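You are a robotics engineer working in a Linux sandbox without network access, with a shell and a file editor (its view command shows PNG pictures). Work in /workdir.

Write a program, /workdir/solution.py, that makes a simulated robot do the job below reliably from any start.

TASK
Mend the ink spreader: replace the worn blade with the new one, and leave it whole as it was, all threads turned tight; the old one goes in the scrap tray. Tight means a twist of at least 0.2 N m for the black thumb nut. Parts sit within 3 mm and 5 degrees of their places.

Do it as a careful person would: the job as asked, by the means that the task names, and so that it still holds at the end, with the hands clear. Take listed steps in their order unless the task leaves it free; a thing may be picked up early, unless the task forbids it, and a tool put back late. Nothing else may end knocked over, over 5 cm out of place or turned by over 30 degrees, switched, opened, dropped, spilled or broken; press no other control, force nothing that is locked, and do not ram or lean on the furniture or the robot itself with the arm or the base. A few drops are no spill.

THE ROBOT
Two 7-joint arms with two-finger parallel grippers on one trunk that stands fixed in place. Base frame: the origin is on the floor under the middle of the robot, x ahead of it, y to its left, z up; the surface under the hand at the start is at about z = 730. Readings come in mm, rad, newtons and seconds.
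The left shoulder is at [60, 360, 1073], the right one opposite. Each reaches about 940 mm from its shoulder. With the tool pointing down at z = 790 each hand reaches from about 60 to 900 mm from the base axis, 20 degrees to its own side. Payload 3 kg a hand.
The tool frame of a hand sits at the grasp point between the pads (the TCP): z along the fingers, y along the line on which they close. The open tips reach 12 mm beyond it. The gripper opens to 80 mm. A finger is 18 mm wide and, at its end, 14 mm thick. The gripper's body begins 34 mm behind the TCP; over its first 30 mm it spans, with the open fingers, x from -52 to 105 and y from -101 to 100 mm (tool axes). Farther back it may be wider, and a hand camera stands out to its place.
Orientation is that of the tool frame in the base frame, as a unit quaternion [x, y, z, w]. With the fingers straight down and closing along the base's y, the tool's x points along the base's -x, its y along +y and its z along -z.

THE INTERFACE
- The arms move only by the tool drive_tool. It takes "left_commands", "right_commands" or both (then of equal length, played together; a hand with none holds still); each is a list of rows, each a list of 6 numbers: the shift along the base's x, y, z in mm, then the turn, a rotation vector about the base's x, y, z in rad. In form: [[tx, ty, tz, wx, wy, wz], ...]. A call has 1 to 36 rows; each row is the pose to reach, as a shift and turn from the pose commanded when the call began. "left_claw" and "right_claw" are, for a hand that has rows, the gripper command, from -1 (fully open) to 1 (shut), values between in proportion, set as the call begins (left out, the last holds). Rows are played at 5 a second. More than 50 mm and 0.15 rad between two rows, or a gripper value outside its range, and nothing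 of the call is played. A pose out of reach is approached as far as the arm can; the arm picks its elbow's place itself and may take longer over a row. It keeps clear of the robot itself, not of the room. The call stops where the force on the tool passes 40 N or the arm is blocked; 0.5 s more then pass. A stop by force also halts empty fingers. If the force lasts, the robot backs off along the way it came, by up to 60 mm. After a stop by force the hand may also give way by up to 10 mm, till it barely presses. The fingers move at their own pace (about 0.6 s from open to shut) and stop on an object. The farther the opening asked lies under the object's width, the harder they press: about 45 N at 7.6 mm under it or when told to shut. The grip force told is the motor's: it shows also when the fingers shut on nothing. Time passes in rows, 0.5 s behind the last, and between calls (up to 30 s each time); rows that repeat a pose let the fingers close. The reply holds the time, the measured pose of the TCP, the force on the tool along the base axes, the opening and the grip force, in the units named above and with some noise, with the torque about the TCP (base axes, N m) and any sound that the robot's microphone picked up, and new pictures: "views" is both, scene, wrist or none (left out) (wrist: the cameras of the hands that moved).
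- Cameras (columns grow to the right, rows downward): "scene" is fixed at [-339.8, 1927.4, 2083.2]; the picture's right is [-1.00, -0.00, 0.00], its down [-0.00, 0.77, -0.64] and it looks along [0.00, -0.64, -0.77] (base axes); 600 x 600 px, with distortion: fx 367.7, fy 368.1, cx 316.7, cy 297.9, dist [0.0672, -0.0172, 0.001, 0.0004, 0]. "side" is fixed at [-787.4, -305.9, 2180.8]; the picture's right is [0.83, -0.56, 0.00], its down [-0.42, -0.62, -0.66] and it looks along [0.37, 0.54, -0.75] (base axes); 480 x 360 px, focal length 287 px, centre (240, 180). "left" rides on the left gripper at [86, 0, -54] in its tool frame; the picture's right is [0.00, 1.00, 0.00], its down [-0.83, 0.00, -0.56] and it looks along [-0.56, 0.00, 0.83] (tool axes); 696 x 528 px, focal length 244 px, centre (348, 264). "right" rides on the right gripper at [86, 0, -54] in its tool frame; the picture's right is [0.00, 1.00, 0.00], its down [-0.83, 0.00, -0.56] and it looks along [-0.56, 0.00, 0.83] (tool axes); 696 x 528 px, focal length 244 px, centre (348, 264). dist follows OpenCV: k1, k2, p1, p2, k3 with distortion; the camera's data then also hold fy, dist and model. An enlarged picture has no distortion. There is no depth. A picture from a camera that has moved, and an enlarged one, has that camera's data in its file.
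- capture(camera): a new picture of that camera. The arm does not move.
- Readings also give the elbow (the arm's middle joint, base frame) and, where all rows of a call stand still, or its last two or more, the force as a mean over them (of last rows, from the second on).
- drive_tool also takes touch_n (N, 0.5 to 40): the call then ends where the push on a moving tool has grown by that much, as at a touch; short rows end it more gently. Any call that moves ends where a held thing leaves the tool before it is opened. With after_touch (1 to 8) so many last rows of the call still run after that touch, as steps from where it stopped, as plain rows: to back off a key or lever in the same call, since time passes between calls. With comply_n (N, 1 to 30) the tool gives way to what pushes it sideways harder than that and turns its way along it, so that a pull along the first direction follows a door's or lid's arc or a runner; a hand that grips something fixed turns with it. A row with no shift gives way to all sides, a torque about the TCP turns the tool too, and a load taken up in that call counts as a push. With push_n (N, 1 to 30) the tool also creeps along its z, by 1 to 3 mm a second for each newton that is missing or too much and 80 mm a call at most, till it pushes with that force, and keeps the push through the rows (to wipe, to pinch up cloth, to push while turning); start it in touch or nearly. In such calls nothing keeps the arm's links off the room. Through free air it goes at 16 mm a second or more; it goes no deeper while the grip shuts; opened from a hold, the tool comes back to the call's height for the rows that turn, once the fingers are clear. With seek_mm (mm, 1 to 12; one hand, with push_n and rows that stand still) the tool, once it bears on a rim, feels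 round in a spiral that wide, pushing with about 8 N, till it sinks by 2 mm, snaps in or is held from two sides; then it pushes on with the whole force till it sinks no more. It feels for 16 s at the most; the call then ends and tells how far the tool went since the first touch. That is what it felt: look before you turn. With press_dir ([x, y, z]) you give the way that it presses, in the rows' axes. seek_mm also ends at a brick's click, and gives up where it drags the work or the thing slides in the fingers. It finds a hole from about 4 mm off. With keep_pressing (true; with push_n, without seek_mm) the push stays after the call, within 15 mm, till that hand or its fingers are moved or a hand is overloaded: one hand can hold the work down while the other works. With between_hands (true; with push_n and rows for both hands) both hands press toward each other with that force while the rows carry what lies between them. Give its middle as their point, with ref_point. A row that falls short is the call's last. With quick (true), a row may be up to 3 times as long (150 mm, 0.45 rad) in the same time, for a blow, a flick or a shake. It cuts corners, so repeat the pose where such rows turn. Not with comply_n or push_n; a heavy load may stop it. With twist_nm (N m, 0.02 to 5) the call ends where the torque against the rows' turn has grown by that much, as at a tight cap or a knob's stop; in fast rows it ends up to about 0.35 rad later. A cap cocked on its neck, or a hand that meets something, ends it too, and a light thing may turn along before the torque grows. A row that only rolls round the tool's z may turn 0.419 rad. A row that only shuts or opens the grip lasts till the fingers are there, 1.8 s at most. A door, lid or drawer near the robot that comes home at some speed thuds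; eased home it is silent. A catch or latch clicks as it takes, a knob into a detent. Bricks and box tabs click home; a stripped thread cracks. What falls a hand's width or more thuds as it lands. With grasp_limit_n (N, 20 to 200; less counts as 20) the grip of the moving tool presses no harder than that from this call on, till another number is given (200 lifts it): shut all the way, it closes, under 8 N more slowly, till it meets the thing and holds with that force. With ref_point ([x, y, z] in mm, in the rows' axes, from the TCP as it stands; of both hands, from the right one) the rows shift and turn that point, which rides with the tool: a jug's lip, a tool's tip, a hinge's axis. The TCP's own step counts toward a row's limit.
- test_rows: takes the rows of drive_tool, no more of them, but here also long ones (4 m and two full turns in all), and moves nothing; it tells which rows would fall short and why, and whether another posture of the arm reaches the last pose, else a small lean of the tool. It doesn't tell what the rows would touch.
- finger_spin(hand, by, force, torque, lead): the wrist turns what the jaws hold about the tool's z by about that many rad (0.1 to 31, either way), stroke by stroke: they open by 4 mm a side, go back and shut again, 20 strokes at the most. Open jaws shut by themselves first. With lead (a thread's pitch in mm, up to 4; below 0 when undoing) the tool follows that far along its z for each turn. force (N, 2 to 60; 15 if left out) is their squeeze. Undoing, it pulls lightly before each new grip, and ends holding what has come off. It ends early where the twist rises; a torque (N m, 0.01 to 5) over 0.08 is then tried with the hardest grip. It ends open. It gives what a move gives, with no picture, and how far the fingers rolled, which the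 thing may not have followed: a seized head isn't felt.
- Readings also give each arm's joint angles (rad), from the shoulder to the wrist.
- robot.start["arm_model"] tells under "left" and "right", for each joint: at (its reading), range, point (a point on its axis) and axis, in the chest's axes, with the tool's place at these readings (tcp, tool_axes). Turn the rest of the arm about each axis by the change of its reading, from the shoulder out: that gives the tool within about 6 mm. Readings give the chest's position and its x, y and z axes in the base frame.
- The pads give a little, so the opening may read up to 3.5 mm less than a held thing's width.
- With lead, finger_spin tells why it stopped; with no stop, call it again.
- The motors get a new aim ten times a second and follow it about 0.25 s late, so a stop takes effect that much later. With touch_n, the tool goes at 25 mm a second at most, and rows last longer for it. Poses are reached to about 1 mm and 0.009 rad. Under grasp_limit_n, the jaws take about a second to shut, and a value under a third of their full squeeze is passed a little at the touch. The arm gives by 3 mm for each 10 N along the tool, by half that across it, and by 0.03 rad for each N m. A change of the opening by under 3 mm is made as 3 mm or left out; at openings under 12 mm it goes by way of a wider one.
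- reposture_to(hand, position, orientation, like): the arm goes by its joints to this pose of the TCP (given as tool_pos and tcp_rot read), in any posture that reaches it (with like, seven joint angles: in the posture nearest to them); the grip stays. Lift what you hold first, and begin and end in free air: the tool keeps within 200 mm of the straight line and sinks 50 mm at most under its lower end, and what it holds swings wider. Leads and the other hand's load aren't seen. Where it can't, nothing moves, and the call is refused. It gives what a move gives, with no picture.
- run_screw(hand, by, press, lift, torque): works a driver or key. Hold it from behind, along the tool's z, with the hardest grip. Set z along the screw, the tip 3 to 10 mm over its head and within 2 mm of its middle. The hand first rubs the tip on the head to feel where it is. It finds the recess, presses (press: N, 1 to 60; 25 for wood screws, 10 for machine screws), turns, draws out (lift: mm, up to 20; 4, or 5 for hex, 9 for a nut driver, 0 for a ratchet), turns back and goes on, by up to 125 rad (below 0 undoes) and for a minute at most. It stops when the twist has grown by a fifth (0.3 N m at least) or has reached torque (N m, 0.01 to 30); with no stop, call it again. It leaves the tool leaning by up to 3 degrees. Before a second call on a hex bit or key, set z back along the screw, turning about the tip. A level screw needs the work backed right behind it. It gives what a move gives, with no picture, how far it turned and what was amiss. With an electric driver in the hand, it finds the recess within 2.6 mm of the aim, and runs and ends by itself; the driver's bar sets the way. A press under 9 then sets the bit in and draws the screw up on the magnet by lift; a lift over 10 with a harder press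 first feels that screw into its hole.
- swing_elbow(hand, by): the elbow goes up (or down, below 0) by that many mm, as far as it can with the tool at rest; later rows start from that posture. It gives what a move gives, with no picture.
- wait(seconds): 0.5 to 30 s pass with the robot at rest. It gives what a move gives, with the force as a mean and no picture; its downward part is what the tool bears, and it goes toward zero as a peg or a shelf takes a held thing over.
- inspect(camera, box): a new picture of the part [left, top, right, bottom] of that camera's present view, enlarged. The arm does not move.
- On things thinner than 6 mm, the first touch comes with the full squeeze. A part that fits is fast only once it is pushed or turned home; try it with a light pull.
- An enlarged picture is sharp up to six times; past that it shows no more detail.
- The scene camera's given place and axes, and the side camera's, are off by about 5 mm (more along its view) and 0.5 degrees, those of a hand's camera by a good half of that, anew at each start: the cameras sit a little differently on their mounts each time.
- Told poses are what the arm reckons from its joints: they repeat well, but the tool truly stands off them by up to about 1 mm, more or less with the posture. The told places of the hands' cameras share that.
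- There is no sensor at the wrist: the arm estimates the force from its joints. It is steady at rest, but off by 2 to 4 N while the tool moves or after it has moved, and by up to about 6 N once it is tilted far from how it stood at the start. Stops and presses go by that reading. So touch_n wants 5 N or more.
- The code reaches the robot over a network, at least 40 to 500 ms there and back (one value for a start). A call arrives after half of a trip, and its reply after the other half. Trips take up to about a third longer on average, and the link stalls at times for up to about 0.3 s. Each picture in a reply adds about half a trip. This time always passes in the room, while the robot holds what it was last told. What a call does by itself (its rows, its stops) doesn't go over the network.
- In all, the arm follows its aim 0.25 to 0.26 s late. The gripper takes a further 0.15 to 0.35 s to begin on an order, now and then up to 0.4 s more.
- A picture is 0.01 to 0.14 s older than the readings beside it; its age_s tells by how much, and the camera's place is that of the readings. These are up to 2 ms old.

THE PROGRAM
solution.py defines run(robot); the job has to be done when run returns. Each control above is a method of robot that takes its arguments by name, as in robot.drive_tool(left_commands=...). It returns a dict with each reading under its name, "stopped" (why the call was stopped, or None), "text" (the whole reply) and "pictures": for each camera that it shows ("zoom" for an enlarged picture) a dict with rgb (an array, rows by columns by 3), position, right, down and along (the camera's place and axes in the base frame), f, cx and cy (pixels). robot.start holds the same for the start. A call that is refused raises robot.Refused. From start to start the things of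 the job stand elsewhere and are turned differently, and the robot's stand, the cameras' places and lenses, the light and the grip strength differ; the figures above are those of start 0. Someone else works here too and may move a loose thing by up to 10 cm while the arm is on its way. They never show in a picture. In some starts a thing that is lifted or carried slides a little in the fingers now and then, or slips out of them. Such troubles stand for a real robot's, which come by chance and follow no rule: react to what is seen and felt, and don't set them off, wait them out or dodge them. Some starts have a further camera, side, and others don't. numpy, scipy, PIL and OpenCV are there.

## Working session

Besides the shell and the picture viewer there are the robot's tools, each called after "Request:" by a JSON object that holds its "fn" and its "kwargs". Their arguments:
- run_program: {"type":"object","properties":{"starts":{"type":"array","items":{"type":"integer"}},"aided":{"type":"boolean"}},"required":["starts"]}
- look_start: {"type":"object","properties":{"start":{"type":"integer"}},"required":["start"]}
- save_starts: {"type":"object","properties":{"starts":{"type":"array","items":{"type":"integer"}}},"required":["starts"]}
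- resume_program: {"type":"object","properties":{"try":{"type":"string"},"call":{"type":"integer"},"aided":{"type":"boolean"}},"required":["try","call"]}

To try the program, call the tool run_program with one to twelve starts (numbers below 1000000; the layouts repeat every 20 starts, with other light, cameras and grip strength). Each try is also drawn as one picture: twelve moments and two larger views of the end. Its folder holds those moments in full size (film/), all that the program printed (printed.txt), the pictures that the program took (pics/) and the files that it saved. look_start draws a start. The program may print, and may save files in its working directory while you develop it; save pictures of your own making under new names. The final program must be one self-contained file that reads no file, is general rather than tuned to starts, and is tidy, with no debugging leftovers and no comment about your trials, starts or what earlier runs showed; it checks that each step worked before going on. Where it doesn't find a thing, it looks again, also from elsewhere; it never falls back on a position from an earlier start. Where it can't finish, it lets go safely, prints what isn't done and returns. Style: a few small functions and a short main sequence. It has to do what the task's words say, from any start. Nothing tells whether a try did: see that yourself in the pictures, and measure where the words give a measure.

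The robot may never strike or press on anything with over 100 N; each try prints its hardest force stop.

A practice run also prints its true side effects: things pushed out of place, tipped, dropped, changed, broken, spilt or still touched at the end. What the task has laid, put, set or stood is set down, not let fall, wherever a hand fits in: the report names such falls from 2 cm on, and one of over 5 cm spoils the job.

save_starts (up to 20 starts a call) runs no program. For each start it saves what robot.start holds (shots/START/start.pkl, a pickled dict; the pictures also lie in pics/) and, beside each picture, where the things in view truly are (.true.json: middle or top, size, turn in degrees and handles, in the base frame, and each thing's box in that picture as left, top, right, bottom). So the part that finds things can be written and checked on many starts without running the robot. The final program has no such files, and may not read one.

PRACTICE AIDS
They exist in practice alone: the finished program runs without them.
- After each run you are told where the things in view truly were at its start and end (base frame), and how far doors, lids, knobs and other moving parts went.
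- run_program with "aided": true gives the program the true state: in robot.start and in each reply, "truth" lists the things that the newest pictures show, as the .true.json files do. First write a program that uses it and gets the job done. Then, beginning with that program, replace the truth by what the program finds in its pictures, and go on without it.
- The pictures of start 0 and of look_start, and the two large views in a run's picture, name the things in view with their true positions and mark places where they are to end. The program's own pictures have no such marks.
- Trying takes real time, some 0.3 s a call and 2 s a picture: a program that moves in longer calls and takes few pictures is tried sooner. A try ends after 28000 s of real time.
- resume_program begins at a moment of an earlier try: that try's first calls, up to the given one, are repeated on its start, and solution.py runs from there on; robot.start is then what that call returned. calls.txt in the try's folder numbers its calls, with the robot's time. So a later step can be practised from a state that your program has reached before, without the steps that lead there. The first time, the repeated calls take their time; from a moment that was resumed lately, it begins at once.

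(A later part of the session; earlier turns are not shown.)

```bash
cd /workdir; ls; ls dev; wc -l dev/main.py; cat dev/build.py; sed -n 1,420p dev/main.py
```

```text
__pycache__
dev
pics
runs
shots
solution.py
start0
base.py
build.py
core.py
core_v0.py
devtail.py
ed.py
fix.pkl
l.sh
main.py
main_v1.py
main_v2.py
main_v3.py
main_v4.py
mont.py
room.py
shots.py
sum.py
t1.py
t2.py
t3.py
t4.py
t5.py
t6.py
t7.py
t8.py
t9.py
vis0.py
x_50.py
x_drop.py
x_rake.py
x_slip.py
x_stop.py
x_strip.py
x_yaw.py
1016 dev/main.py
import sys, re, pickle, base64, zlib
# build.py dev | final | resume STATE.pkl [extra.py]
src = open('/workdir/dev/main.py').read(); mode = sys.argv[1]
if mode == 'final':
    out = ''.join(l for l in src.splitlines(True) if not l.rstrip().endswith('# dev'))
else:
    out = src + open('/workdir/dev/devtail.py').read()
if mode == 'resume':
    d = pickle.load(open(sys.argv[2], 'rb'))
    out += '\nimport base64, zlib\nSTATE = pickle.loads(zlib.decompress(base64.b64decode(%r)))\n' % base64.b64encode(zlib.compress(pickle.dumps(d)))
    out = out.replace('    job = Job(robot)\n', '    job = restore(robot, STATE)\n', 1).replace("        note('=====', index,", "        if index < STATE['step']: continue\n        note('=====', index,", 1)
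    if len(sys.argv) > 3: out += open(sys.argv[3]).read()
    print('resume at call', d['calls'])
open('/workdir/solution.py', 'w').write(out); compile(out, 's', 'exec'); print(len(out.splitlines()), 'lines')
"""Replace the blade of the ink spreader (squeegee).

Nuts off, clamp bar off, worn blade into the scrap tray, new blade on, bar on, nuts tight.
Lengths are in mm and angles in degrees, in the base frame.
"""
from collections import namedtuple
from dataclasses import dataclass

import cv2
import numpy as np
from scipy.optimize import least_squares
from scipy.spatial.transform import Rotation
import pickle  # dev
np.set_printoptions(suppress=True, precision=2, linewidth=200)  # dev
LOG = open('log.txt', 'w'); SHOTS = []  # dev
def note(*a): print(*[round(float(x), 2) if isinstance(x, (float, np.floating)) else x for x in a], file=LOG, flush=True)  # dev
def keep(view, tag, **more): SHOTS.append(tag); pickle.dump(dict(rgb=view.rgb.astype(np.uint8), f=view.focal, cx=view.centre[0] + .5, cy=view.centre[1] + .5, right=view.told_axes[0], down=view.told_axes[1], along=view.told_axes[2], tool=view.tcp, mount=view.mount, tag=tag, **more), open('shot%03d.pkl' % len(SHOTS), 'wb'))  # dev

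UP = np.array([0.0, 0.0, 1.0])

# The robot
BENCH = 730.0       # nominal height of the bench; each hand refines it by touch
TIP = 12.0          # the finger tips reach this far beyond the TCP
GRIP = 15.5         # height of the TCP over the underside of a held part
REACH = 785.0       # from the shoulder, level, with the tool pointing down
TRAVEL = 88.0       # height of the TCP over the bench at which a load clears the spreader
SWEEP = 160.0       # one stroke of the wrist on a nut

# The spreader; heights are over the bench
SPACING = 65.0      # between studs
STUD_TIP = 49.0
LEAD = 1.0
THREAD = 5.2        # how far a nut travels from its seat until it comes off
TORQUE = 0.45       # N m, a good twice what counts as tight
TRAY_FLOOR = 4.0

SURE = 0.35         # the least score at which an outline counts as seen
TRIES = 5           # at each step


class Trouble(Exception):
    """A step did not work out."""


def require(condition, complaint):
    if not condition:
        raise Trouble(complaint)


# ---------------------------------------------------------------- geometry

class Row(namedtuple("Row", "middle along")):
    """Three studs, nuts or holes in line: the middle one and the unit direction."""

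    def point(self, k):
        return self.middle + k * SPACING * self.along

    @property
    def left(self):
        return unit(np.cross(UP, self.along))

    def at_height(self, z):
        return Row(at_height(self.middle, z), unit(at_height(self.along, 0)))


@dataclass(eq=False)
class Part:
    name: str
    length: float
    width: float
    height: float
    seat: float = 0.0       # height of its underside when it is fitted
    marks: tuple = ()       # which points of its row are holes
    offset: float = 0.0     # its middle lies this far to the left of its holes
    colour: str = None
    stud: int = 0           # the stud under its middle hole
    undone: float = 0.0     # how far a nut stands over its seat
    loose: Row = None       # where it was last seen, unless it is on the studs
    perched: bool = False   # it has fallen and lies on other things
    balks: int = 0          # how often the fingers met something beside it

    @property
    def is_nut(self):
        return self.marks == (0,)

    @property
    def is_strip(self):
        return len(self.marks) > 1

    def middle(self, row):
        return row.middle + self.offset * row.left

    def distance(self, row, points, fingers=False):
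        """How far points lie outside its outline, or outside that with the room for fingers at its sides."""
        x, y = (abs((points - self.middle(row)) @ axis) for axis in (row.along, row.left))
        body = np.maximum(x - self.length / 2, y - self.width / 2)
        return np.minimum(body, np.maximum(x - 12, y - self.width / 2 - 23)) if fingers and self.marks else body


def unit(v):
    return v / np.linalg.norm(v)


def at_height(p, z):
    return np.array([p[0], p[1], z], float)


def apart(a, b):
    """Level distance between two points."""
    return float(np.hypot(a[0] - b[0], a[1] - b[1]))


def heading(angle):
    return np.array([np.cos(np.radians(angle)), np.sin(np.radians(angle)), 0.0])


def angle_of(v):
    return float(np.degrees(np.arctan2(v[1], v[0])))


def wrap(angle, middle=0.0):
    return (angle - middle + 180) % 360 - 180 + middle


def about_z(angle):
    return Rotation.from_rotvec(np.radians(angle) * UP)


def down(yaw):
    """Fingers down; the hand camera looks along `yaw`."""
    return about_z(yaw) * Rotation.from_quat([0, 1, 0, 0])


def yaw_of(rot):
    return angle_of(rot.apply([-1, 0, 0]))


def grid(half, step):
    """Level square of offsets; the first index runs along x, the second along y."""
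    line = np.arange(-round(half / step), round(half / step) + 1) * step
    return np.stack(np.meshgrid(line, line, [0.0], indexing="ij"), -1)[:, :, 0]


# ---------------------------------------------------------------- vision

class View:
    """A hand camera's picture. `mount` is its offset from the TCP and its turn, in its own axes."""

    def __init__(self, picture, tcp, mount):
        self.rgb = np.asarray(picture["rgb"], np.float32)
        self.focal = picture["f"]
        self.centre = np.array([picture["cx"], picture["cy"]]) - 0.5
        self.told_axes = np.array([picture[k] for k in ("right", "down", "along")], float)
        self.tcp = tcp
        self.set_mount(mount)
        pixels = self.rgb[::4, ::4].reshape(-1, 3) + 1
        grey = pixels[np.ptp(pixels, axis=1) < 0.25 * pixels.max(1)]
        self.cast = np.median(grey / grey.mean(1, keepdims=True), axis=0) if len(grey) > 500 else 1

    def set_mount(self, mount):
        self.mount = mount  # dev
        self.eye = self.tcp + mount[:3] @ self.told_axes
        self.axes = Rotation.from_rotvec(mount[3:]).as_matrix() @ self.told_axes
        return self

    def project(self, points):
        q = (points - self.eye) @ self.axes.T
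        return self.focal * q[..., :2] / np.maximum(q[..., 2:], 1) + self.centre

    def sample(self, image, points):
        return cv2.remap(image, self.project(points).astype(np.float32), None, cv2.INTER_LINEAR)

    def plan(self, points):
        """The colours seen at these points, with the colour cast taken out."""
        return self.sample(self.rgb, points) / np.float32(self.cast)


def circle(centre, radius, count=32):
    """An outline is an array of (point, tangent) pairs."""
    spokes = np.array([heading(a) for a in np.arange(count) * 360 / count])
    return np.stack([centre + radius * spokes, np.cross(UP, spokes)], 1)


def hole_outline(centre, eye):
    return circle(centre, 3.45)


def ring_outline(centre, eye):
    """The brass bush in the top of a nut."""
    return np.concatenate([circle(centre, 4.8), circle(centre, 2.95)])


def stud_outline(tip, eye):
    """The flat tip of a stud, the near side of its chamfer, and its flanks."""
    toward = unit(at_height(eye - tip, 0))
    shoulder = circle(tip - 2 * UP, 3.0, 24)
    shoulder = shoulder[(shoulder[:, 0] - tip) @ toward > -1]
    flanks = [[tip - depth * UP + side * np.cross(UP, toward), UP]
              for depth in (2.5, 3.5, 4.5, 5.5) for side in (-3, 3)]
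    return np.concatenate([circle(tip, 1.8), shoulder, flanks])


def edge_score(view, outline):
    """A function that tells how well the outline, shifted about, lies on edges in the picture."""
    points = outline[:, 0]
    blur = max(1.0, 0.15 * view.focal / ((points[0] - view.eye) @ view.axes[2]))
    image = cv2.GaussianBlur(np.log(view.rgb + 20), (0, 0), blur) * np.float32(blur / 8)
    du, dv = cv2.Sobel(image, -1, 1, 0), cv2.Sobel(image, -1, 0, 1)
    tangents = view.project(points + 0.1 * outline[:, 1]) - view.project(points)
    tu, tv = (tangents / np.linalg.norm(tangents, axis=1, keepdims=True)).T[..., None]

    def score(shifts):
        gu, gv = (view.sample(d, points + shifts[:, None]) for d in (du, dv))
        edge = np.linalg.norm(gu * tv - gv * tu, axis=-1) - np.linalg.norm(gu * tu + gv * tv, axis=-1)
        edge = np.maximum(edge, 0)
        return (edge / (edge + 0.05)).mean(1)

    return score


def match(views, outline, guess, span):
    """The point, level with the guess and within `span` of it, at which all views show the outline; and its score."""
    scorers = [edge_score(view, outline(guess, view.eye)) for view in views]
    best = np.zeros(3)
    for half, step in ((span, max(0.1, span / 60)), (0.3, 0.03)):
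        shifts = best + grid(half, step).reshape(-1, 3)
        scores = np.mean([score(shifts) for score in scorers], axis=0)
        best = shifts[scores.argmax()]
    for view in views: keep(view, outline.__name__, guess=guess, span=span, shift=best, score=scores.max())  # dev
    note('    match', len(SHOTS), outline.__name__, guess, best[:2], scores.max(), [round(float(f(best[None])[0]), 2) for f in scorers] if views[1:] else '')  # dev
    return guess + best, float(scores.max())


def tint(rgb, colour):
    """How surely each pixel has this colour, from 0 to 1."""
    r, g, b = np.moveaxis(rgb / (rgb.max(-1, keepdims=True) + 15), -1, 0)
    margin = {"grey": 0.25 - np.ptp([r, g, b], axis=0),
              "green": g - np.maximum(r, b) - 0.11,
              "red": r - g - 1.5 * abs(g - b) - 0.15,
              "orange": np.minimum(2 * r - g - b - 0.65, g - b - 0.08)}[colour]
    return np.clip(margin / 0.08, 0, 1)


def ring_mean(image, inner, outer):
    radius = np.linalg.norm(grid(outer, 1), axis=-1)
    kernel = np.float32((radius >= inner) & (radius <= outer))
    return cv2.filter2D(image, -1, kernel / kernel.sum())


def nut_map(rgb):
    """High where a brass ring lies in a colourless disc. One pixel is 1 mm."""
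    level = ring_mean(rgb.max(-1), 0, 5) + 20
    brass = ring_mean(rgb[..., :2].min(-1) - rgb[..., 2], 0, 5)
    return (brass - 1.5 * ring_mean(np.ptp(rgb, axis=-1), 7, 11)) / level


def hole_map(rgb, colour):
    """High where a dark spot lies in a surface of this colour. One pixel is 1 mm."""
    level = np.log(rgb.max(-1) + 20)
    dark = ring_mean(level, 5, 8) - ring_mean(level, 0, 2.5)
    return dark * ring_mean(tint(rgb, colour), 4, 8) * (rgb.max(-1) > 0)


def relief(views, part, near):
    """How well all views show one of a part's holes over each place round `near`, and the points where they do."""
    points, lifts = near + grid(200, 1), np.arange(-4, 62, 2)
    plans = ([view.plan(points + lift * UP) for view in views] for lift in lifts)
    maps = np.array([np.min([nut_map(p) if part.is_nut else hole_map(p, part.colour) for p in pair], axis=0)
                     for pair in plans])
    return maps.max(0), points + lifts[maps.argmax(0)][..., None] * UP


def bare_map(rgb, seeds):
    """1 on the smooth, unbroken surface on which most seeds lie, -1 off it, 0 out of view. One pixel is 2 mm."""
    rgb = cv2.medianBlur(np.uint8(np.clip(rgb, 0, 255)), 9)
    steps = cv2.morphologyEx(np.log(np.float32(rgb) + 20), cv2.MORPH_GRADIENT, np.ones((3, 3))).max(-1)
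    in_view = cv2.erode(rgb.max(-1), np.ones((5, 5))) > 0
    smooth = in_view & (steps < 0.06)
    labels = cv2.connectedComponents(np.uint8(smooth), connectivity=4)[1]
    bare = smooth & (labels == np.bincount(labels[seeds & smooth], minlength=1).argmax())
    return 2 * bare - in_view


def find_row(spots, points):
    """The best three evenly spaced peaks of a map, and the lowest of their values."""
    wide = cv2.dilate(spots, np.ones((7, 7), np.uint8))
    peaks = np.argwhere((spots == wide) & (spots > 0.02))
    peaks = peaks[np.argsort(-spots[tuple(peaks.T)])[:40]]
    best = None, 0.0
    for a in peaks:
        for b in peaks:
            if abs(np.linalg.norm(b - a) - 2 * SPACING) < 8:
                score = min(spots[tuple(a)], spots[tuple(b)], wide[tuple((a + b) // 2)])
                if score > best[1]:
                    p, q = points[tuple(a)], points[tuple(b)]
                    best = Row((p + q) / 2, unit(q - p)), float(score)
    return best


def shows(view, strip, row):
    """How much of a strip's colour shows along a bar with this row, or along the free edge of such a blade."""
    line = [[row.point(k) + (2 * strip.offset + d) * row.left for d in (-4, 0, 4)] for k in np.linspace(-1, 1, 15)]
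    return tint(view.plan(np.array(line)), strip.colour).mean()


def find_oblong(view, part, near, half):
    """The row of the best oblong like this part in the plane of `near`, up to a half turn, and its score."""
    points = near + grid(half, 2)
    mask = tint(view.plan(points), part.colour)
    offsets = grid(part.length / 2 + 24, 2)

    def score(angle):
        beyond = np.maximum(abs(offsets @ heading(angle)) - part.length / 2,
                            abs(offsets @ heading(angle + 90)) - part.width / 2)
        inside = np.clip(0.5 - beyond / 2, 0, 1)
        border = np.clip((14 - beyond) / 2, 0, 1) - inside
        result = cv2.filter2D(mask, -1, np.float32(inside / inside.sum() - 0.6 * border / border.sum()),
                              borderType=cv2.BORDER_CONSTANT)
        return float(result.max()), angle, points[result >= result.max() - 0.003].mean(0)

    rough = max((score(a) for a in range(0, 180, 6)), key=lambda s: s[0])[1]
    value, angle, middle = max((score(rough + a) for a in np.arange(-5, 5.1, 0.5)), key=lambda s: s[0])
    note('    oblong', len(SHOTS), part.name, middle, angle, value)  # dev
    return Row(middle - part.offset * heading(angle + 90), heading(angle)), value


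def fit_row(sightings, guess, doubt):
    """The row whose points lie on the sighted rays [(k, eye, point)], and its widest miss.

    `doubt` is how far its height may differ from the guess.
    """
    def row(x):
        return Row(x[:3], unit(guess.along + (x[3] * guess.left + x[4] * UP) / SPACING))

    def errors(x):
        misses = [np.cross(row(x).point(k) - eye, unit(p - eye)) for k, eye, p in sightings]
        return np.r_[np.concatenate(misses), 0.001 * x[3], np.r_[x[2] - guess.middle[2], x[4]] * 0.1 / doubt]

    fit = least_squares(errors, np.r_[guess.middle, 0, 0])
    return row(fit.x), float(np.abs(fit.fun).max())


def fit_mount(views, mount, guess, span):
    """The camera mount and the row of nuts, within `span` of the guess, that explain these views."""
    found = [(view, k, *match([view.set_mount(mount)], ring_outline, guess.point(k), span))
             for view in views for k in (-1, 0, 1)]
    seen = [(view, k, view.project(point)) for view, k, point, score in found if score > 1.5 * SURE]
    require(len(seen) >= 8, "the nuts are not to be seen")

    def row(x):
        return Row(guess.middle + np.r_[x[6:8], 0], about_z(x[8]).apply(guess.along))

    def errors(x):
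        misses = [view.set_mount(x[:6]).project(row(x).point(k)) - pixel for view, k, pixel in seen]
        return np.r_[np.concatenate(misses) / 0.3, (x[:6] - mount) / np.repeat([3, 0.005], 3)]

    fit = least_squares(errors, np.r_[mount, 0, 0, 0], loss="soft_l1", x_scale="jac")
    note('   mount', len(seen), np.sort(0.3 * np.abs(fit.fun[:-6]))[-6:], min(f[3] for f in found))  # dev
    require(np.percentile(np.abs(fit.fun[:-6]), 70) < 3, "the views of the nuts do not agree")
    return fit.x[:6], row(fit.x)


# ---------------------------------------------------------------- one arm

class Arm:
    def __init__(self, robot, side):
        self.robot, self.side = robot, side
        self.sign = 1 if side == "left" else -1
        self.shoulder = np.array([60.0, 360.0 * self.sign, 0.0])
        self.bench = BENCH      # the bench and the studs as this arm reckons them
        self.studs = None
        self.load = None        # the part in the hand, and its row in the tool frame
        self.grasp = None
        self.read(robot.start)
        self.first_joints = self.joints
        picture = robot.start["pictures"][side]
        axes = np.array([picture[k] for k in ("right", "down", "along")])
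        self.mount = np.r_[axes @ (picture["position"] - self.pos), 0, 0, 0]
        self.first_view, self.first_rot = View(picture, self.pos, self.mount), self.rot

    def read(self, reply):
        self.pos = np.array(reply[self.side + "_tool_pos"], float)
        self.rot = Rotation.from_quat(reply[self.side + "_tcp_rot"])
        self.joints = [float(angle) for angle in reply[self.side + "_joint angles"]]
        wrist = self.sign * np.degrees(self.joints[6])
        self.yaw = wrap(yaw_of(self.rot), angle_of(self.pos - self.shoulder) + wrist)
        self.width = reply[self.side + "_grip_width"]
        self.stopped = reply["stopped"]
        self.reply = {k: v for k, v in reply.items() if k not in ('pictures', 'arm_model', 'truth')}  # dev

    def show(self, tag):  # dev
        r = self.reply  # dev
        note(tag, self.side[0], 't', r['t'], np.round(self.pos, 1), 'yaw', round(self.yaw, 1), 'w', self.width, r[self.side + '_grasp_force'], 'F', np.array(r[self.side + '_contact_force']), 'Tz', r[self.side + '_wrist_torque'][2], 'q', np.round(r[self.side + '_joint angles'], 1)[[0, 2, 3, 6]], (self.stopped or '').replace('the force on the tool changed by as much as was asked', 'TOUCH').split('; the commanded')[0][:200], [l for l in r['text'].split('\n') if not l.startswith(('left', 'right', 'chest', 't:', 'stopped'))] or '')  # dev

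    def reaches(self, points, margin=0):
        return np.linalg.norm((points - self.shoulder)[..., :2], axis=-1) <= REACH - margin

    def within_reach(self, p, margin=25):
        """The nearest point to `p` that is comfortably within reach."""
        excess = max(0, apart(p, self.shoulder) - REACH + margin)
        return p - excess * unit(at_height(p - self.shoulder, 0))

    def facing(self, part, row):
        """The orientation for gripping a part; on a fitted strip the camera is on this arm's own side."""
        slope = Rotation.from_rotvec(-np.arcsin(row.along[2]) * row.left)
        return slope * down(angle_of(row.along if part.is_nut else -self.sign * row.along))

    def play(self, rows, **options):
        options[self.side + "_commands"] = np.array(rows, float).tolist()
        self.read(self.robot.drive_tool(**options))
        if self.stopped and 'touch_n' not in options and 'twist_nm' not in options: self.show('   STOP')  # dev
        if self.load and not self.holds(self.load):
            raise Trouble(f"the {self.load.name} slipped out of the hand")

    def move(self, pos, rot=None, step=30.0, share=1.0, **options):
        """Go straight to a pose (or a share of the way); tell whether the move ran to its end."""
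        shift, turn, lean = pos - self.pos, 0.0, np.zeros(3)
        if rot is not None:
            turn = wrap(yaw_of(rot) - self.yaw)
            if abs(turn) > 20:
```

```bash
cd /workdir; sed -n 420,1016p dev/main.py | head -c 29000
```

```text
            if abs(turn) > 20:
                turn = wrap(yaw_of(rot), angle_of(pos - self.shoulder) - 45 * self.sign) - self.yaw
            lean = (about_z(-turn) * rot * self.rot.inv()).as_rotvec()
        count = int(max(np.linalg.norm(shift) / step, abs(turn) / 7.5, np.linalg.norm(lean) / 0.03)) + 1
        rows = [np.r_[k * shift, (about_z(k * turn) * Rotation.from_rotvec(k * lean)).as_rotvec()]
                for k in share * np.r_[1:count + 1, count] / count]
        self.play(rows[:36], **options)
        if count > 35 and not self.stopped:
            return self.move(pos, rot, step, **options)
        return not self.stopped

    def go(self, pos, rot=None, step=30.0):
        for _ in range(3):
            require(self.move(pos, rot, step), "a move was stopped")
            if np.linalg.norm(pos - self.pos) < 4 and (rot is None or (rot * self.rot.inv()).magnitude() < 0.05):
                return
            note('  SHORT of', pos, rot is not None and yaw_of(rot), self.joints); self.show('  ')  # dev
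        raise Trouble("a place is out of reach")

    def rise(self, height=TRAVEL):
        if self.pos[2] < self.bench + height - 3:
            self.go(at_height(self.pos, self.bench + height), step=15)

    def travel(self, pos, rot=None):
        """Up, across and down; the crossing keeps in front of whatever stands behind the spreader."""
        self.rise()
        start, over = self.pos, at_height(pos, max(pos[2], self.bench + TRAVEL))
        back = self.studs.middle[0] + 15 if self.studs else np.inf
        if apart(start, over) > 40:
            if start[0] > back + 5:
                self.go(np.r_[back, start[1:]])
            if over[0] > back + 5:
                self.go(np.r_[back, over[1:]], rot)
        self.go(over, rot)
        if over[2] > pos[2]:
            self.go(pos, step=15)

    def settle(self, pos, rot):
        """Work off the last fraction of a millimetre."""
        for _ in range(8):
            if apart(pos, self.pos) < 0.3 and abs(pos - self.pos)[2] < 1 and (rot * self.rot.inv()).magnitude() < 0.006:
                break
            require(self.move(pos, rot, share=0.5), "a move was stopped short")
        note('    settle', _, self.pos - pos, np.degrees((rot * self.rot.inv()).as_rotvec()))  # dev

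    def lower(self, z, force=6.0):
        """Straight down until it touches or gets to `z`; tell whether it touched."""
        return not self.move(at_height(self.pos, z), step=2, touch_n=force)

    def brush(self, start, shift):
        """Come down at `start`, or on what lies there, and push gently sideways."""
        self.travel(at_height(start, self.bench + TRAVEL), down(0))
        self.lower(start[2])
        self.move(self.pos + shift, step=5, touch_n=10)
        self.rise()

    def jaws(self, opening):
        self.play([np.zeros(6)], **{self.side + "_claw": float(np.clip(1 - opening / 40, -1, 1))})

    def holds(self, part):
        return part.width - 4 < self.width < part.width + 2.5

    def roll(self, angle, step=23.0, **options):
        """Turn on the spot, counter-clockwise as seen from above; tell whether it ran to its end."""
        count = int(abs(angle) / step) + 1
        self.play([np.r_[0, 0, 0, UP * np.radians(angle) * k / count] for k in range(1, count + 1)], **options)
        return not self.stopped

    def stroke_start(self, angle):
        """The yaw from which a stroke by this angle begins."""
        return -45 * self.sign - np.sign(angle) * SWEEP / 2

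    def stroke(self, nut, angle, step=23.0, **options):
        """Grip a nut, turn it, let go and turn back; tell whether the turn ran to its end."""
        self.jaws(0)
        require(self.holds(nut), "the fingers do not get hold of a nut")
        free = self.roll(angle, step, **options)
        self.show('  stroke %.2f' % nut.undone)  # dev
        nut.undone = max(0.0, nut.undone + (self.yaw - self.stroke_start(angle)) / 360 * LEAD)
        self.jaws(nut.width + 10)
        self.roll(self.stroke_start(angle) - self.yaw)
        return free

    def spin_off(self):
        """One more stroke and a light pull; tell whether the nut has come off in the hand."""
        self.read(self.robot.finger_spin(hand=self.side, by=-np.radians(SWEEP), lead=-LEAD, force=20))
        self.show('  spin')  # dev
        return "come off" in (self.stopped or "")

    def is_wound(self):
        """Whether the shoulder has wandered round, which costs the hand much of its turn."""
        return abs(self.joints[2]) > 1.7

    def home(self):
        """Out of the other arm's way, and back into the usual posture."""
        place = np.array([400, 420 * self.sign, self.bench + 290])
        if apart(self.pos, place) > 10:
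            self.rise(150)
            self.travel(place, down(0))
        if self.is_wound():
            self.show('  wound')  # dev
            self.read(self.robot.reposture_to(hand=self.side, position=place.tolist(),
                                              orientation=down(0).as_quat().tolist(), like=self.first_joints))
            self.show('  unwound')  # dev

    def look(self, box=None):
        """A picture, or an enlarged part of one, taken once the hand has come to rest."""
        self.read(self.robot.wait(seconds=0.5))
        if box:
            return View(self.robot.inspect(camera=self.side, box=box)["pictures"]["zoom"], self.pos, self.mount)
        view = View(self.robot.capture(camera=self.side)["pictures"][self.side], self.pos, self.mount)
        keep(view, 'look')  # dev
        return view

    def look_closely(self, point, span):
        """An enlarged picture of a small feature that lies within `span` of a point."""
        corners = point + grid(span + 6, span + 6).reshape(-1, 3)
        first = self.first_view.set_mount(self.mount)
        pixels = first.project(first.tcp + (self.first_rot * self.rot.inv()).apply(corners - self.pos))
        full = np.array(first.rgb.shape[1::-1], float)
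        size = full * np.clip((np.ptp(pixels, axis=0) / full).max(), 1 / 6, 1)
        corner = np.clip((pixels.min(0) + pixels.max(0) - size) / 2, 0, full - size)
        return self.look([int(v) for v in np.r_[corner, corner + size]])

    def sight(self, outline, guess, span):
        """Find a small feature near `guess`: the eye, a point on the ray to it, and the score."""
        view = self.look_closely(guess, span)
        return view.eye, *match([view], outline, guess, span)

    def measure(self, part, guess, span, doubt=0.05):
        """The row of a part's holes, which should lie within `span` of the guess."""
        outline = ring_outline if part.is_nut else hole_outline
        found = [(k, *self.sight(outline, guess.point(k), span)) for k in part.marks]
        sightings = [(k, eye, point) for k, eye, point, score in found if score > SURE]
        require(len(sightings) > len(part.marks) / 2, f"the {part.name} is not where it should be")
        row, miss = fit_row(sightings, guess, doubt)
        note('   measure', part.name, row.middle - guess.middle, (row.along - guess.along) * 65, miss)  # dev
        require(miss < 1.0, f"the {part.name} does not lie as it should")
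        return row

    def held_row(self):
        return Row(self.pos + self.rot.apply(self.grasp.middle), self.rot.apply(self.grasp.along))

    def take(self, part, row):
        """Note that the hand holds a part, and where."""
        self.load = part
        self.grasp = Row(*self.rot.inv().apply([row.middle - self.pos, row.along]))

    def pose_for(self, row, over=0.0, centred=False):
        """The tool pose that brings the held part's holes, or its middle, this far over a row."""
        now = self.held_row()
        turn = about_z(wrap(angle_of(row.along) - angle_of(now.along)))
        rot = Rotation.from_rotvec(np.cross(turn.apply(now.along), row.along)) * turn * self.rot
        holes = row.middle - centred * self.load.offset * row.left
        return holes + over * UP - rot.apply(self.grasp.middle), rot

    def release(self):
        part, self.load = self.load, None
        self.jaws(part.width + 8)
        self.rise()


# ---------------------------------------------------------------- the job

class Job:
    def __init__(self, robot):
        self.arms = [Arm(robot, "left"), Arm(robot, "right")]
        self.nuts = [Part("thumb nut", 28, 28, 15.2, seat=43, marks=(0,), stud=k) for k in (-1, 1, 0)]
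        self.bar = Part("clamp bar", 200, 22, 10, seat=33, marks=(-1, 0, 1), colour="grey")
        self.worn = Part("worn blade", 200, 50, 9, seat=24, marks=(-1, 0, 1), offset=13, colour="orange")
        self.new = Part("new blade", 200, 50, 9, seat=24, marks=(-1, 0, 1), offset=13, colour="green")
        self.tray = Part("scrap tray", 245, 95, 25, colour="red")
        self.cradle = Part("cradle", 270, 140, 49, offset=-32)
        self.studs = None
        self.spots = self.bare = None       # a grid of points, and which of them lie on free bench

    # ------------------------------------------------------------ getting to know the bench

    def survey(self):
        """Find the spreader by its three nuts, the tray, the new blade and the free parts of the bench."""
        views = [arm.first_view for arm in self.arms]
        for x in (470, 590):
            for arm in self.arms:
                arm.go(np.array([x, 190 * arm.sign, BENCH + 290]), down(0))
                views.append(arm.look())
        rows = [found for found in map(self.spot_spreader, views) if found[0]]
        require(rows, "the spreader is not to be seen")
        self.studs = self.cradle.loose = max(rows, key=lambda found: found[1])[0].at_height(BENCH)
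        for arm in self.arms:
            arm.studs = self.studs
        for part in (self.new, self.tray):
            found = [find_oblong(view, part, self.studs.middle + part.height * UP, 480) for view in views]
            part.loose = max(found, key=lambda f: f[1])[0]
        self.spots = self.studs.middle + grid(400, 2)
        front = abs(self.cradle.distance(self.studs, self.spots) - 60) < 40
        self.bare = sum(bare_map(view.plan(self.spots), front) for view in views) >= 0
        self.bare &= np.any([view.plan(self.spots).max(-1) > 0 for view in views], axis=0)
        self.bare |= self.gap(self.spots) < 28
        note('survey', self.studs, self.new.loose, self.tray.loose)  # dev

    def spot_spreader(self, view):
        """The row of nuts, directed so that the blade sticks out to its left, and its score."""
        nut = self.nuts[0]
        points = np.array([650, 0, BENCH + nut.seat + nut.height]) + grid(330, 1)
        row, score = find_row(nut_map(view.plan(points)), points)
        note('   row', row, score)  # dev
        for along in (row.along, -row.along) if row else ():
            if shows(view, self.worn, Row(at_height(row.middle, BENCH + self.bar.seat), along)) > 0.4:
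                return Row(row.middle, along), score
        return None, 0.0

    def calibrate(self, arm):
        """Learn how the camera sits and where the studs are, from the nuts seen from several sides."""
        self.step_aside(arm)
        top = self.nuts[0].seat + self.nuts[0].height
        row, views = self.studs.at_height(arm.bench + top), []
        arm.jaws(80)
        for yaw, height in ((0, 105), (55, 120), (-65, 105), (-135, 120)):
            arm.travel(at_height(arm.within_reach(row.middle, 50), arm.bench + height), down(yaw * arm.sign))
            views.append(arm.look())
        mount, row = fit_mount(views, arm.mount, row, 16)
        arm.jaws(0)
        nearest = min((row.point(k) for k in (-1, 0, 1)), key=lambda p: apart(p, arm.shoulder))
        arm.travel(arm.within_reach(nearest, 0) + (TIP + 20) * UP, down(0))
        require(arm.lower(row.middle[2] + TIP - 12), "the hand does not find the top of a nut")
        arm.bench = arm.pos[2] - TIP - top
        arm.rise()
        arm.mount, row = fit_mount(views, mount, row.at_height(arm.bench + top), 2)
        note('calibrated', arm.side, arm.bench, arm.mount[:3], np.degrees(arm.mount[3:]), row)  # dev
        self.studs = self.cradle.loose = arm.studs = row.at_height(arm.bench)

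    def step_aside(self, arm):
        for other in self.arms:
            if other is not arm or other.is_wound():
                other.home()

    def arm_for(self, *points):
        """The arm that reaches the first point and, as well as may be, the others."""
        arm = min(self.arms, key=lambda a: (not a.reaches(points[0]), max(apart(p, a.shoulder) for p in points)))
        self.step_aside(arm)
        return arm

    def gap(self, points, ignoring=None, fingers=False):
        """How far points are from the things known to be on the bench."""
        things = [self.cradle, self.tray, self.new, self.worn, self.bar, *self.nuts]
        return np.min([t.distance(t.loose, points, fingers) for t in things if t.loose and t is not ignoring], axis=0)

    def seated(self, arm, part):
        """The row of a part's holes when it is fitted."""
        return Row(arm.studs.point(part.stud) + (part.seat + part.undone + part.height) * UP, arm.studs.along)

    def find(self, part):
        """Look for a loose part: first where it was last seen, then all round."""
        last = part.middle(part.loose)
        around = [self.studs.middle + [x, y, 0] for x in (-110, 40) for y in (-240, 0, 240)]
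        for place in [last] + sorted(around, key=lambda p: apart(p, last)):
            arm = self.arm_for(place)
            row = self.spot(arm, part, place)
            lost = place is last and last[2] > arm.bench + part.height + 6
            if part.is_strip and (self.is_wedged(part, row) if row else lost):
                self.rake(place)
                row = self.spot(self.arm_for(place), part, place)
            if row:
                seat = self.seated(arm, part).middle
                fitted = apart(row.middle, seat) < 4 and row.middle[2] < seat[2] + 9 and part.undone < THREAD
                part.perched = not fitted and row.middle[2] + SPACING * abs(row.along[2]) > arm.bench + part.height + 6
                part.loose = None if fitted else row
                note('   found', 'fitted' * bool(fitted), 'perched' * bool(part.perched))  # dev
                return
        raise Trouble(f"the {part.name} is not to be seen")

    def spot(self, arm, part, place):
        """The row of a part that lies about this place, at whatever height, or None."""
        over = arm.within_reach(np.array([min(place[0] - 30, self.studs.middle[0]), place[1], arm.bench + 200]), 60)
        near, views = at_height(place, arm.bench + part.height), []
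        arm.jaws(80)
        for side in (50, -50) if part.marks else (0,):
            arm.travel(over + [0, side * arm.sign, 0], down(0))
            views.append(arm.look())
        if not part.marks:
            row, score = find_oblong(views[0], part, near, 280)
            return row if score > 0.6 else None
        spots, points = relief(views, part, near)
        if part.is_nut:
            for other in self.nuts:
                if other is not part:
                    spots[other.distance(other.loose or self.seated(arm, other), points) < 0] = 0
            note('   nut', len(SHOTS), points[spots == spots.max()][0], spots.max())  # dev
            return Row(points[spots == spots.max()][0], heading(0)) if spots.max() > 0.05 else None
        row, score = find_row(spots, points)
        note('   strip', len(SHOTS), part.name, row, score, [shows(view, part, self.seated(arm, part)) for view in views])  # dev
        if score < 0.55:
            seat = self.seated(arm, part)
            fitted = apart(place, seat.middle) < 170 and min(shows(view, part, seat) for view in views) > 0.5
            return seat if fitted else None
        return max((Row(row.middle, sign * row.along) for sign in (1, -1)),
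                   key=lambda r: shows(views[0], part, r) if part.offset else r.along @ part.loose.along)

    def is_wedged(self, strip, row):
        """Whether a strip lies so close along the front of the cradle that no finger fits in between."""
        x, y, z = [self.studs.along, self.studs.left, UP] @ (strip.middle(row) - self.studs.middle)
        parallel = abs(row.along @ self.studs.along) > 0.9
        return parallel and abs(x) < 130 and 35 < y < 62 + strip.width / 2 and z < 32

    def rake(self, place):
        """Brush a strip off the spreader's edge, draw it away from the cradle, and topple it if it stands on edge."""
        k = np.clip((place - self.studs.middle) @ self.studs.along / SPACING, -1.5, 1.5)
        arm = self.arm_for(self.studs.point(k))
        away, start = arm.studs.left, arm.studs.point(k) + TIP * UP
        slot = start + 51 * away
        arm.jaws(0)
        arm.brush(start + (STUD_TIP + 3) * UP, 45 * away)
        arm.travel(slot + 45 * UP)
        if arm.lower(slot[2] + 4):
            arm.show('  rake')  # dev
            arm.move(arm.pos + 32 * away, step=3, push_n=6)
        arm.brush(slot + 19 * UP, 60 * away)
        arm.show('  raked')  # dev

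    def sight_studs(self, arm, part):
        """Look afresh at the studs that a part goes on: the spreader has some play in its cradle."""
        tips = arm.studs.at_height(arm.bench + STUD_TIP)
        views = {part.stud + k: [] for k in part.marks}
        arm.jaws(80)
        for yaw in (-50, 0, 50):
            arm.travel(arm.within_reach(at_height(tips.point(part.stud), arm.bench + TRAVEL), 5), down(yaw))
            for k in views:
                views[k].append(arm.look_closely(tips.point(k), 3))
        found = [(k, *match(views[k], stud_outline, tips.point(k), 3)) for k in views]
        sightings = [(k, point + UP, point) for k, point, score in found if score > 0.7 * SURE]
        require(len(sightings) > len(views) / 2, "the studs are not to be seen")
        row, miss = fit_row(sightings, tips, 0.05)
        note('   studs', row.middle - tips.middle, (row.along - tips.along) * 65, miss)  # dev
        require(miss < 0.8, "the views of the studs do not agree")
        arm.studs = row.at_height(arm.bench)

    # ------------------------------------------------------------ moving parts

    def best_grip(self, part, row):
        """The row, turned if it is a nut's, and the shift along it at which the hand has room."""
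        def room(option):
            turned, shift = option
            tcp = part.middle(turned) + shift * turned.along
            fingers = self.gap(tcp + np.outer([-1, 1], turned.left) * (part.width / 2 + 14), part)
            palm = min(apart(tcp + d * turned.left, self.studs.point(k)) for d in range(-90, 91, 30) for k in (-1, 0, 1))
            return min(15, fingers.min(), palm - 25 if part.is_nut else 15)

        if not part.loose:
            return row, 0
        if part.is_nut:
            options = [(Row(row.middle, heading(a)), 0) for a in (0, 30, -30, 60, -60, 90)]
        else:
            options = [(row, shift) for shift in (0, 24, -24, 12, -12)]
        return sorted(options, key=room, reverse=True)[part.balks % len(options)]

    def pick(self, arm, part):
        """Take hold of a part, wherever it lies, and lift it."""
        row = part.loose or self.seated(arm, part)
        if part.loose and not part.perched:
            row = row.at_height(arm.bench + part.height)
        row, shift = self.best_grip(part, row)
        doubt = 5.0 if part.perched else 0.05

        def grip_at(row):
            return part.middle(row) + shift * row.along + (GRIP - part.height) * UP

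        arm.jaws(part.width + 14)
        arm.travel(grip_at(row) + 32 * UP, arm.facing(part, row))
        if part.loose:
            row = arm.measure(part, row, 7, doubt)
        arm.settle(at_height(grip_at(row), arm.pos[2]), arm.facing(part, row))
        arm.lower(grip_at(row)[2] - 6 * part.perched)
        arm.show('  at grip')  # dev
        if arm.pos[2] > grip_at(row)[2] + 2:
            part.balks += 1
            raise Trouble(f"something is in the way of the {part.name}")
        if part.loose and not part.perched:
            row = arm.measure(part, row, 3)
        arm.jaws(0)
        require(arm.holds(part), f"the hand does not hold the {part.name}")
        arm.take(part, row)
        part.balks = 0
        if not arm.move(arm.pos + 30 * UP, step=4, touch_n=25):
            arm.lower(grip_at(row)[2])
            arm.release()
            raise Trouble(f"the {part.name} does not come up")
        arm.show('  lifted')  # dev

    def carrier(self, part, goal):
        """An arm that reaches both a part and its goal; if need be, the part is first laid on a better place."""
        for _ in range(3):
            if part.loose:
                self.find(part)
            arm = self.arm_for(part.middle(part.loose or self.studs), goal)
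            if arm.reaches(goal) and not part.perched:
                return arm
            self.pick(arm, part)
            self.park(arm, goal)
        raise Trouble(f"the {part.name} is out of reach")

    def place_for(self, part, arm, goal):
        """The nearest free place for a part, with room for the fingers; if possible, the goal's arm reaches it too."""
        taken = np.float32(~self.bare | (self.gap(self.spots, part, fingers=True) < 0))
        allowed = (self.spots[..., 0] < self.studs.middle[0] - 70) & arm.reaches(self.spots, margin=20)
        aim = self.studs.point(1.4 * part.stud) + (88 if part is self.bar else 150) * self.studs.left
        options = []
        for along in [heading(0)] if part.is_nut else [self.studs.along, -arm.sign * heading(0)]:
            shape = part.distance(Row(np.zeros(3), along), grid(120, 2), fingers=True) < 12
            fits = allowed & (cv2.filter2D(taken, -1, np.float32(shape), borderType=cv2.BORDER_REPLICATE) < 0.5)
            options += [Row(p, along) for p in self.spots[fits]]
        require(options, f"there is no room for the {part.name}")
        user = arm if goal is None or arm.reaches(goal) else self.arms[arm is self.arms[0]]
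        return min(options, key=lambda row: (not user.reaches(row.middle, margin=20), apart(row.middle, aim)))

    def park(self, arm, goal=None):
        """Set the part in the hand down on a free place; if it touches down early, try another."""
        part = arm.load
        for slack in (6, 13, 25):
            place = self.place_for(part, arm, goal).at_height(arm.bench + part.height)
            arm.travel(*arm.pose_for(place, over=25))
            if arm.lower(arm.bench + GRIP - 7) and (part.perched or arm.pos[2] < arm.bench + GRIP + slack):
                arm.show('  parked')  # dev
                part.loose, part.perched = place, False
                return arm.release()
            self.bare &= part.distance(place, self.spots) > 0
        raise Trouble(f"the {part.name} can't be set down")

    def let_go(self):
        """Empty both hands, setting down what they carry, and raise them; look for what has slipped out."""
        for arm in self.arms:
            part = arm.load
            if part and arm.holds(part):
                self.park(arm)
            elif part:
                part.loose = arm.held_row()
                arm.release()
                self.find(part)
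            elif arm.pos[2] < arm.bench + TRAVEL - 3:
                arm.jaws(arm.width + 8)
                arm.rise()

    # ------------------------------------------------------------ the steps

    def reach_round(self, nut, angle):
        """Put the open jaws round a nut on its stud, ready for strokes by this angle."""
        arm = self.arm_for(self.studs.point(nut.stud))
        rot, row = down(arm.stroke_start(angle)), self.seated(arm, nut)
        arm.jaws(nut.width + 14)
        arm.travel(row.middle + 32 * UP, rot)
        nut.loose = row     # to be looked for if it is not there
        centre = at_height(arm.measure(nut, row, 4).middle, arm.bench + nut.seat + GRIP + 2)
        nut.loose = None
        arm.settle(at_height(centre, arm.pos[2]), rot)
        require(not arm.lower(centre[2]), "something is in the way of a nut")
        return arm

    def unscrew(self, nut):
        if nut.loose:
            self.carrier(nut, self.studs.point(nut.stud))
        if nut.loose:
            return
        arm = self.reach_round(nut, SWEEP)
        while nut.undone < THREAD - 1:
            require(arm.stroke(nut, SWEEP), "a nut does not turn")
        place = at_height(arm.pos, arm.bench + nut.seat + nut.undone + GRIP)
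        for _ in range(6):
            arm.move(place, down(arm.stroke_start(SWEEP)))
            if arm.spin_off():
                nut.undone = THREAD
                arm.take(nut, Row(arm.pos, heading(arm.yaw)))
                arm.jaws(0)
                return self.park(arm)
            arm.roll(arm.stroke_start(SWEEP) - arm.yaw)
        raise Trouble("a nut does not come off")

    def lift_bar(self):
        arm = self.carrier(self.bar, self.studs.middle)
        self.pick(arm, self.bar)
        self.park(arm)

    def scrap_worn_blade(self):
        self.find(self.tray)
        if self.worn.loose and self.worn_blade_in_tray():
            return
        tray = self.tray.loose._replace(along=self.tray.loose.along * np.sign(self.tray.loose.along[0]))
        arm = self.carrier(self.worn, tray.middle)
        self.pick(arm, self.worn)
        arm.travel(*arm.pose_for(Row(tray.middle, -arm.sign * tray.along), over=self.worn.height + 12, centred=True))
        floor = arm.bench + TRAY_FLOOR + GRIP
        require(arm.lower(floor - 8) and arm.pos[2] < floor + 6, "the worn blade does not go into the tray")
        arm.show('  in tray')  # dev
        walls = np.array([[tray.middle + d * tray.along + side * tray.left - 5 * UP for d in range(-80, -30, 5)]
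                          for side in (-42, 42)])
        note('   walls', tint(arm.look().plan(walls), "red").mean(1))  # dev
        require(tint(arm.look().plan(walls), "red").mean(1).min() > 0.5, "the tray is no longer there")
        self.worn.loose = arm.held_row()
        arm.release()

    def worn_blade_in_tray(self):
        blade = self.worn.loose
        ends = self.worn.middle(blade) + np.outer([-1, 1], blade.along) * self.worn.length / 2
        note('   ends', self.tray.distance(self.tray.loose, ends), ends[:, 2])  # dev
        return self.tray.distance(self.tray.loose, ends).max() < -8 and ends[:, 2].max() < BENCH + self.tray.height

    def bring_over_studs(self, part):
        """Fetch a part and hold it with its holes just over the tips of the studs."""
        arm = self.carrier(part, part.middle(Row(self.studs.point(part.stud), self.studs.along)))
        self.sight_studs(arm, part)
        self.pick(arm, part)
        tips = self.seated(arm, part).at_height(arm.bench + STUD_TIP + part.height)
        if part.is_nut:
            tips = Row(tips.middle, about_z(arm.stroke_start(-SWEEP) - arm.yaw).apply(arm.held_row().along))
        arm.travel(*arm.pose_for(tips, over=15))
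        expected = arm.held_row()
        row = arm.measure(part, expected, 5, doubt=0.05 if part.is_nut else 1.0)
        require(apart(row.middle, expected.middle) < 1.6 or not part.is_nut, "a nut has slid in the fingers")
        arm.take(part, row)
        arm.settle(*arm.pose_for(tips, over=3))
        return arm

    def fit_strip(self, part):
        arm = self.bring_over_studs(part)
        seat = self.seated(arm, part)
        arm.lower(arm.pose_for(seat)[0][2] - 4, force=12)
        arm.show('  seated')  # dev
        note('   seat error', arm.held_row().middle - seat.middle)  # dev
        require(arm.held_row().middle[2] < seat.middle[2] + 2.5, f"the {part.name} does not go down on the studs")
        part.loose = None
        arm.release()

    def start_nut(self, nut):
        arm = self.bring_over_studs(nut)
        note('   grasp', arm.grasp.middle)  # dev
        require(arm.lower(arm.pos[2] - 8), "a nut does not meet its stud")
        note('   nut bottom over tip', arm.held_row().middle - arm.studs.point(nut.stud) - (STUD_TIP + nut.height) * UP)  # dev
        place = arm.pos
        arm.load = nut.loose = None
        for _ in range(3):
            arm.stroke(nut, -SWEEP, step=8, push_n=5)
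            arm.move(place)

    def screw_on(self, nut):
        """Run a nut down till it meets its seat, snug it as far as the pads hold, and feel that it is tight."""
        if nut.loose:
            self.start_nut(nut)
        arm = self.reach_round(nut, -SWEEP)
        while nut.undone > 0.7:
            arm.stroke(nut, -SWEEP)
        for _ in range(10):
            if not arm.stroke(nut, -SWEEP, step=6, twist_nm=TORQUE):
                arm.stroke(nut, -60, step=2.5, twist_nm=2 * TORQUE)
                if not arm.stroke(nut, -40, step=2.5, twist_nm=TORQUE):
                    nut.undone = 0.0
                    arm.rise()
                    return arm.measure(nut, self.seated(arm, nut), 2.5)
        raise Trouble("a nut does not get tight")

    def stand_clear(self):
        for arm in self.arms:
            arm.home()
```

```bash
cd /workdir; sed -n 420,1016p dev/main.py | tail -c +28800
```

```text
                 return arm.measure(nut, self.seated(arm, nut), 2.5)
        raise Trouble("a nut does not get tight")

    def stand_clear(self):
        for arm in self.arms:
            arm.home()


def attempt(robot, job, step, *arguments):
    """Carry out a step, beginning it afresh if it goes wrong; return the last complaint if it never works."""
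    for _ in range(TRIES):
        try:
            job.let_go()
            step(*arguments)
            return None
        except (Trouble, robot.Refused) as trouble:
            complaint = str(trouble)
            note('TROUBLE', trouble); print('retry:', step.__name__, trouble)  # dev
            [arm.look() for arm in job.arms if arm.pos[2] < 1000]  # dev
    return complaint


def run(robot):
    job = Job(robot)
    steps = [("finding the spreader", job.survey),
             *[(f"finding the studs with the {arm.side} hand", job.calibrate, arm) for arm in job.arms],
             *[(f"taking nut {nut.stud + 2} off", job.unscrew, nut) for nut in job.nuts],
             ("taking the clamp bar off", job.lift_bar),
             ("putting the worn blade in the scrap tray", job.scrap_worn_blade),
             ("fitting the new blade", job.fit_strip, job.new),
             ("fitting the clamp bar", job.fit_strip, job.bar),
             *[(f"screwing nut {nut.stud + 2} on", job.screw_on, nut) for nut in job.nuts]]
    for index, (name, *step) in enumerate(steps):
        note('=====', index, name, 'calls', robot.calls)  # dev
        dump(job, index, robot)  # dev
        complaint = attempt(robot, job, *step)
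        if complaint:
            print(f"Stopped while {name}: {complaint}. Not done:", "; ".join(s[0] for s in steps[index:]))
            break
    else:
        print("The blade is replaced and the three nuts are tight.")
    if attempt(robot, job, job.stand_clear):
        print("Not done: taking the hands away.")
```

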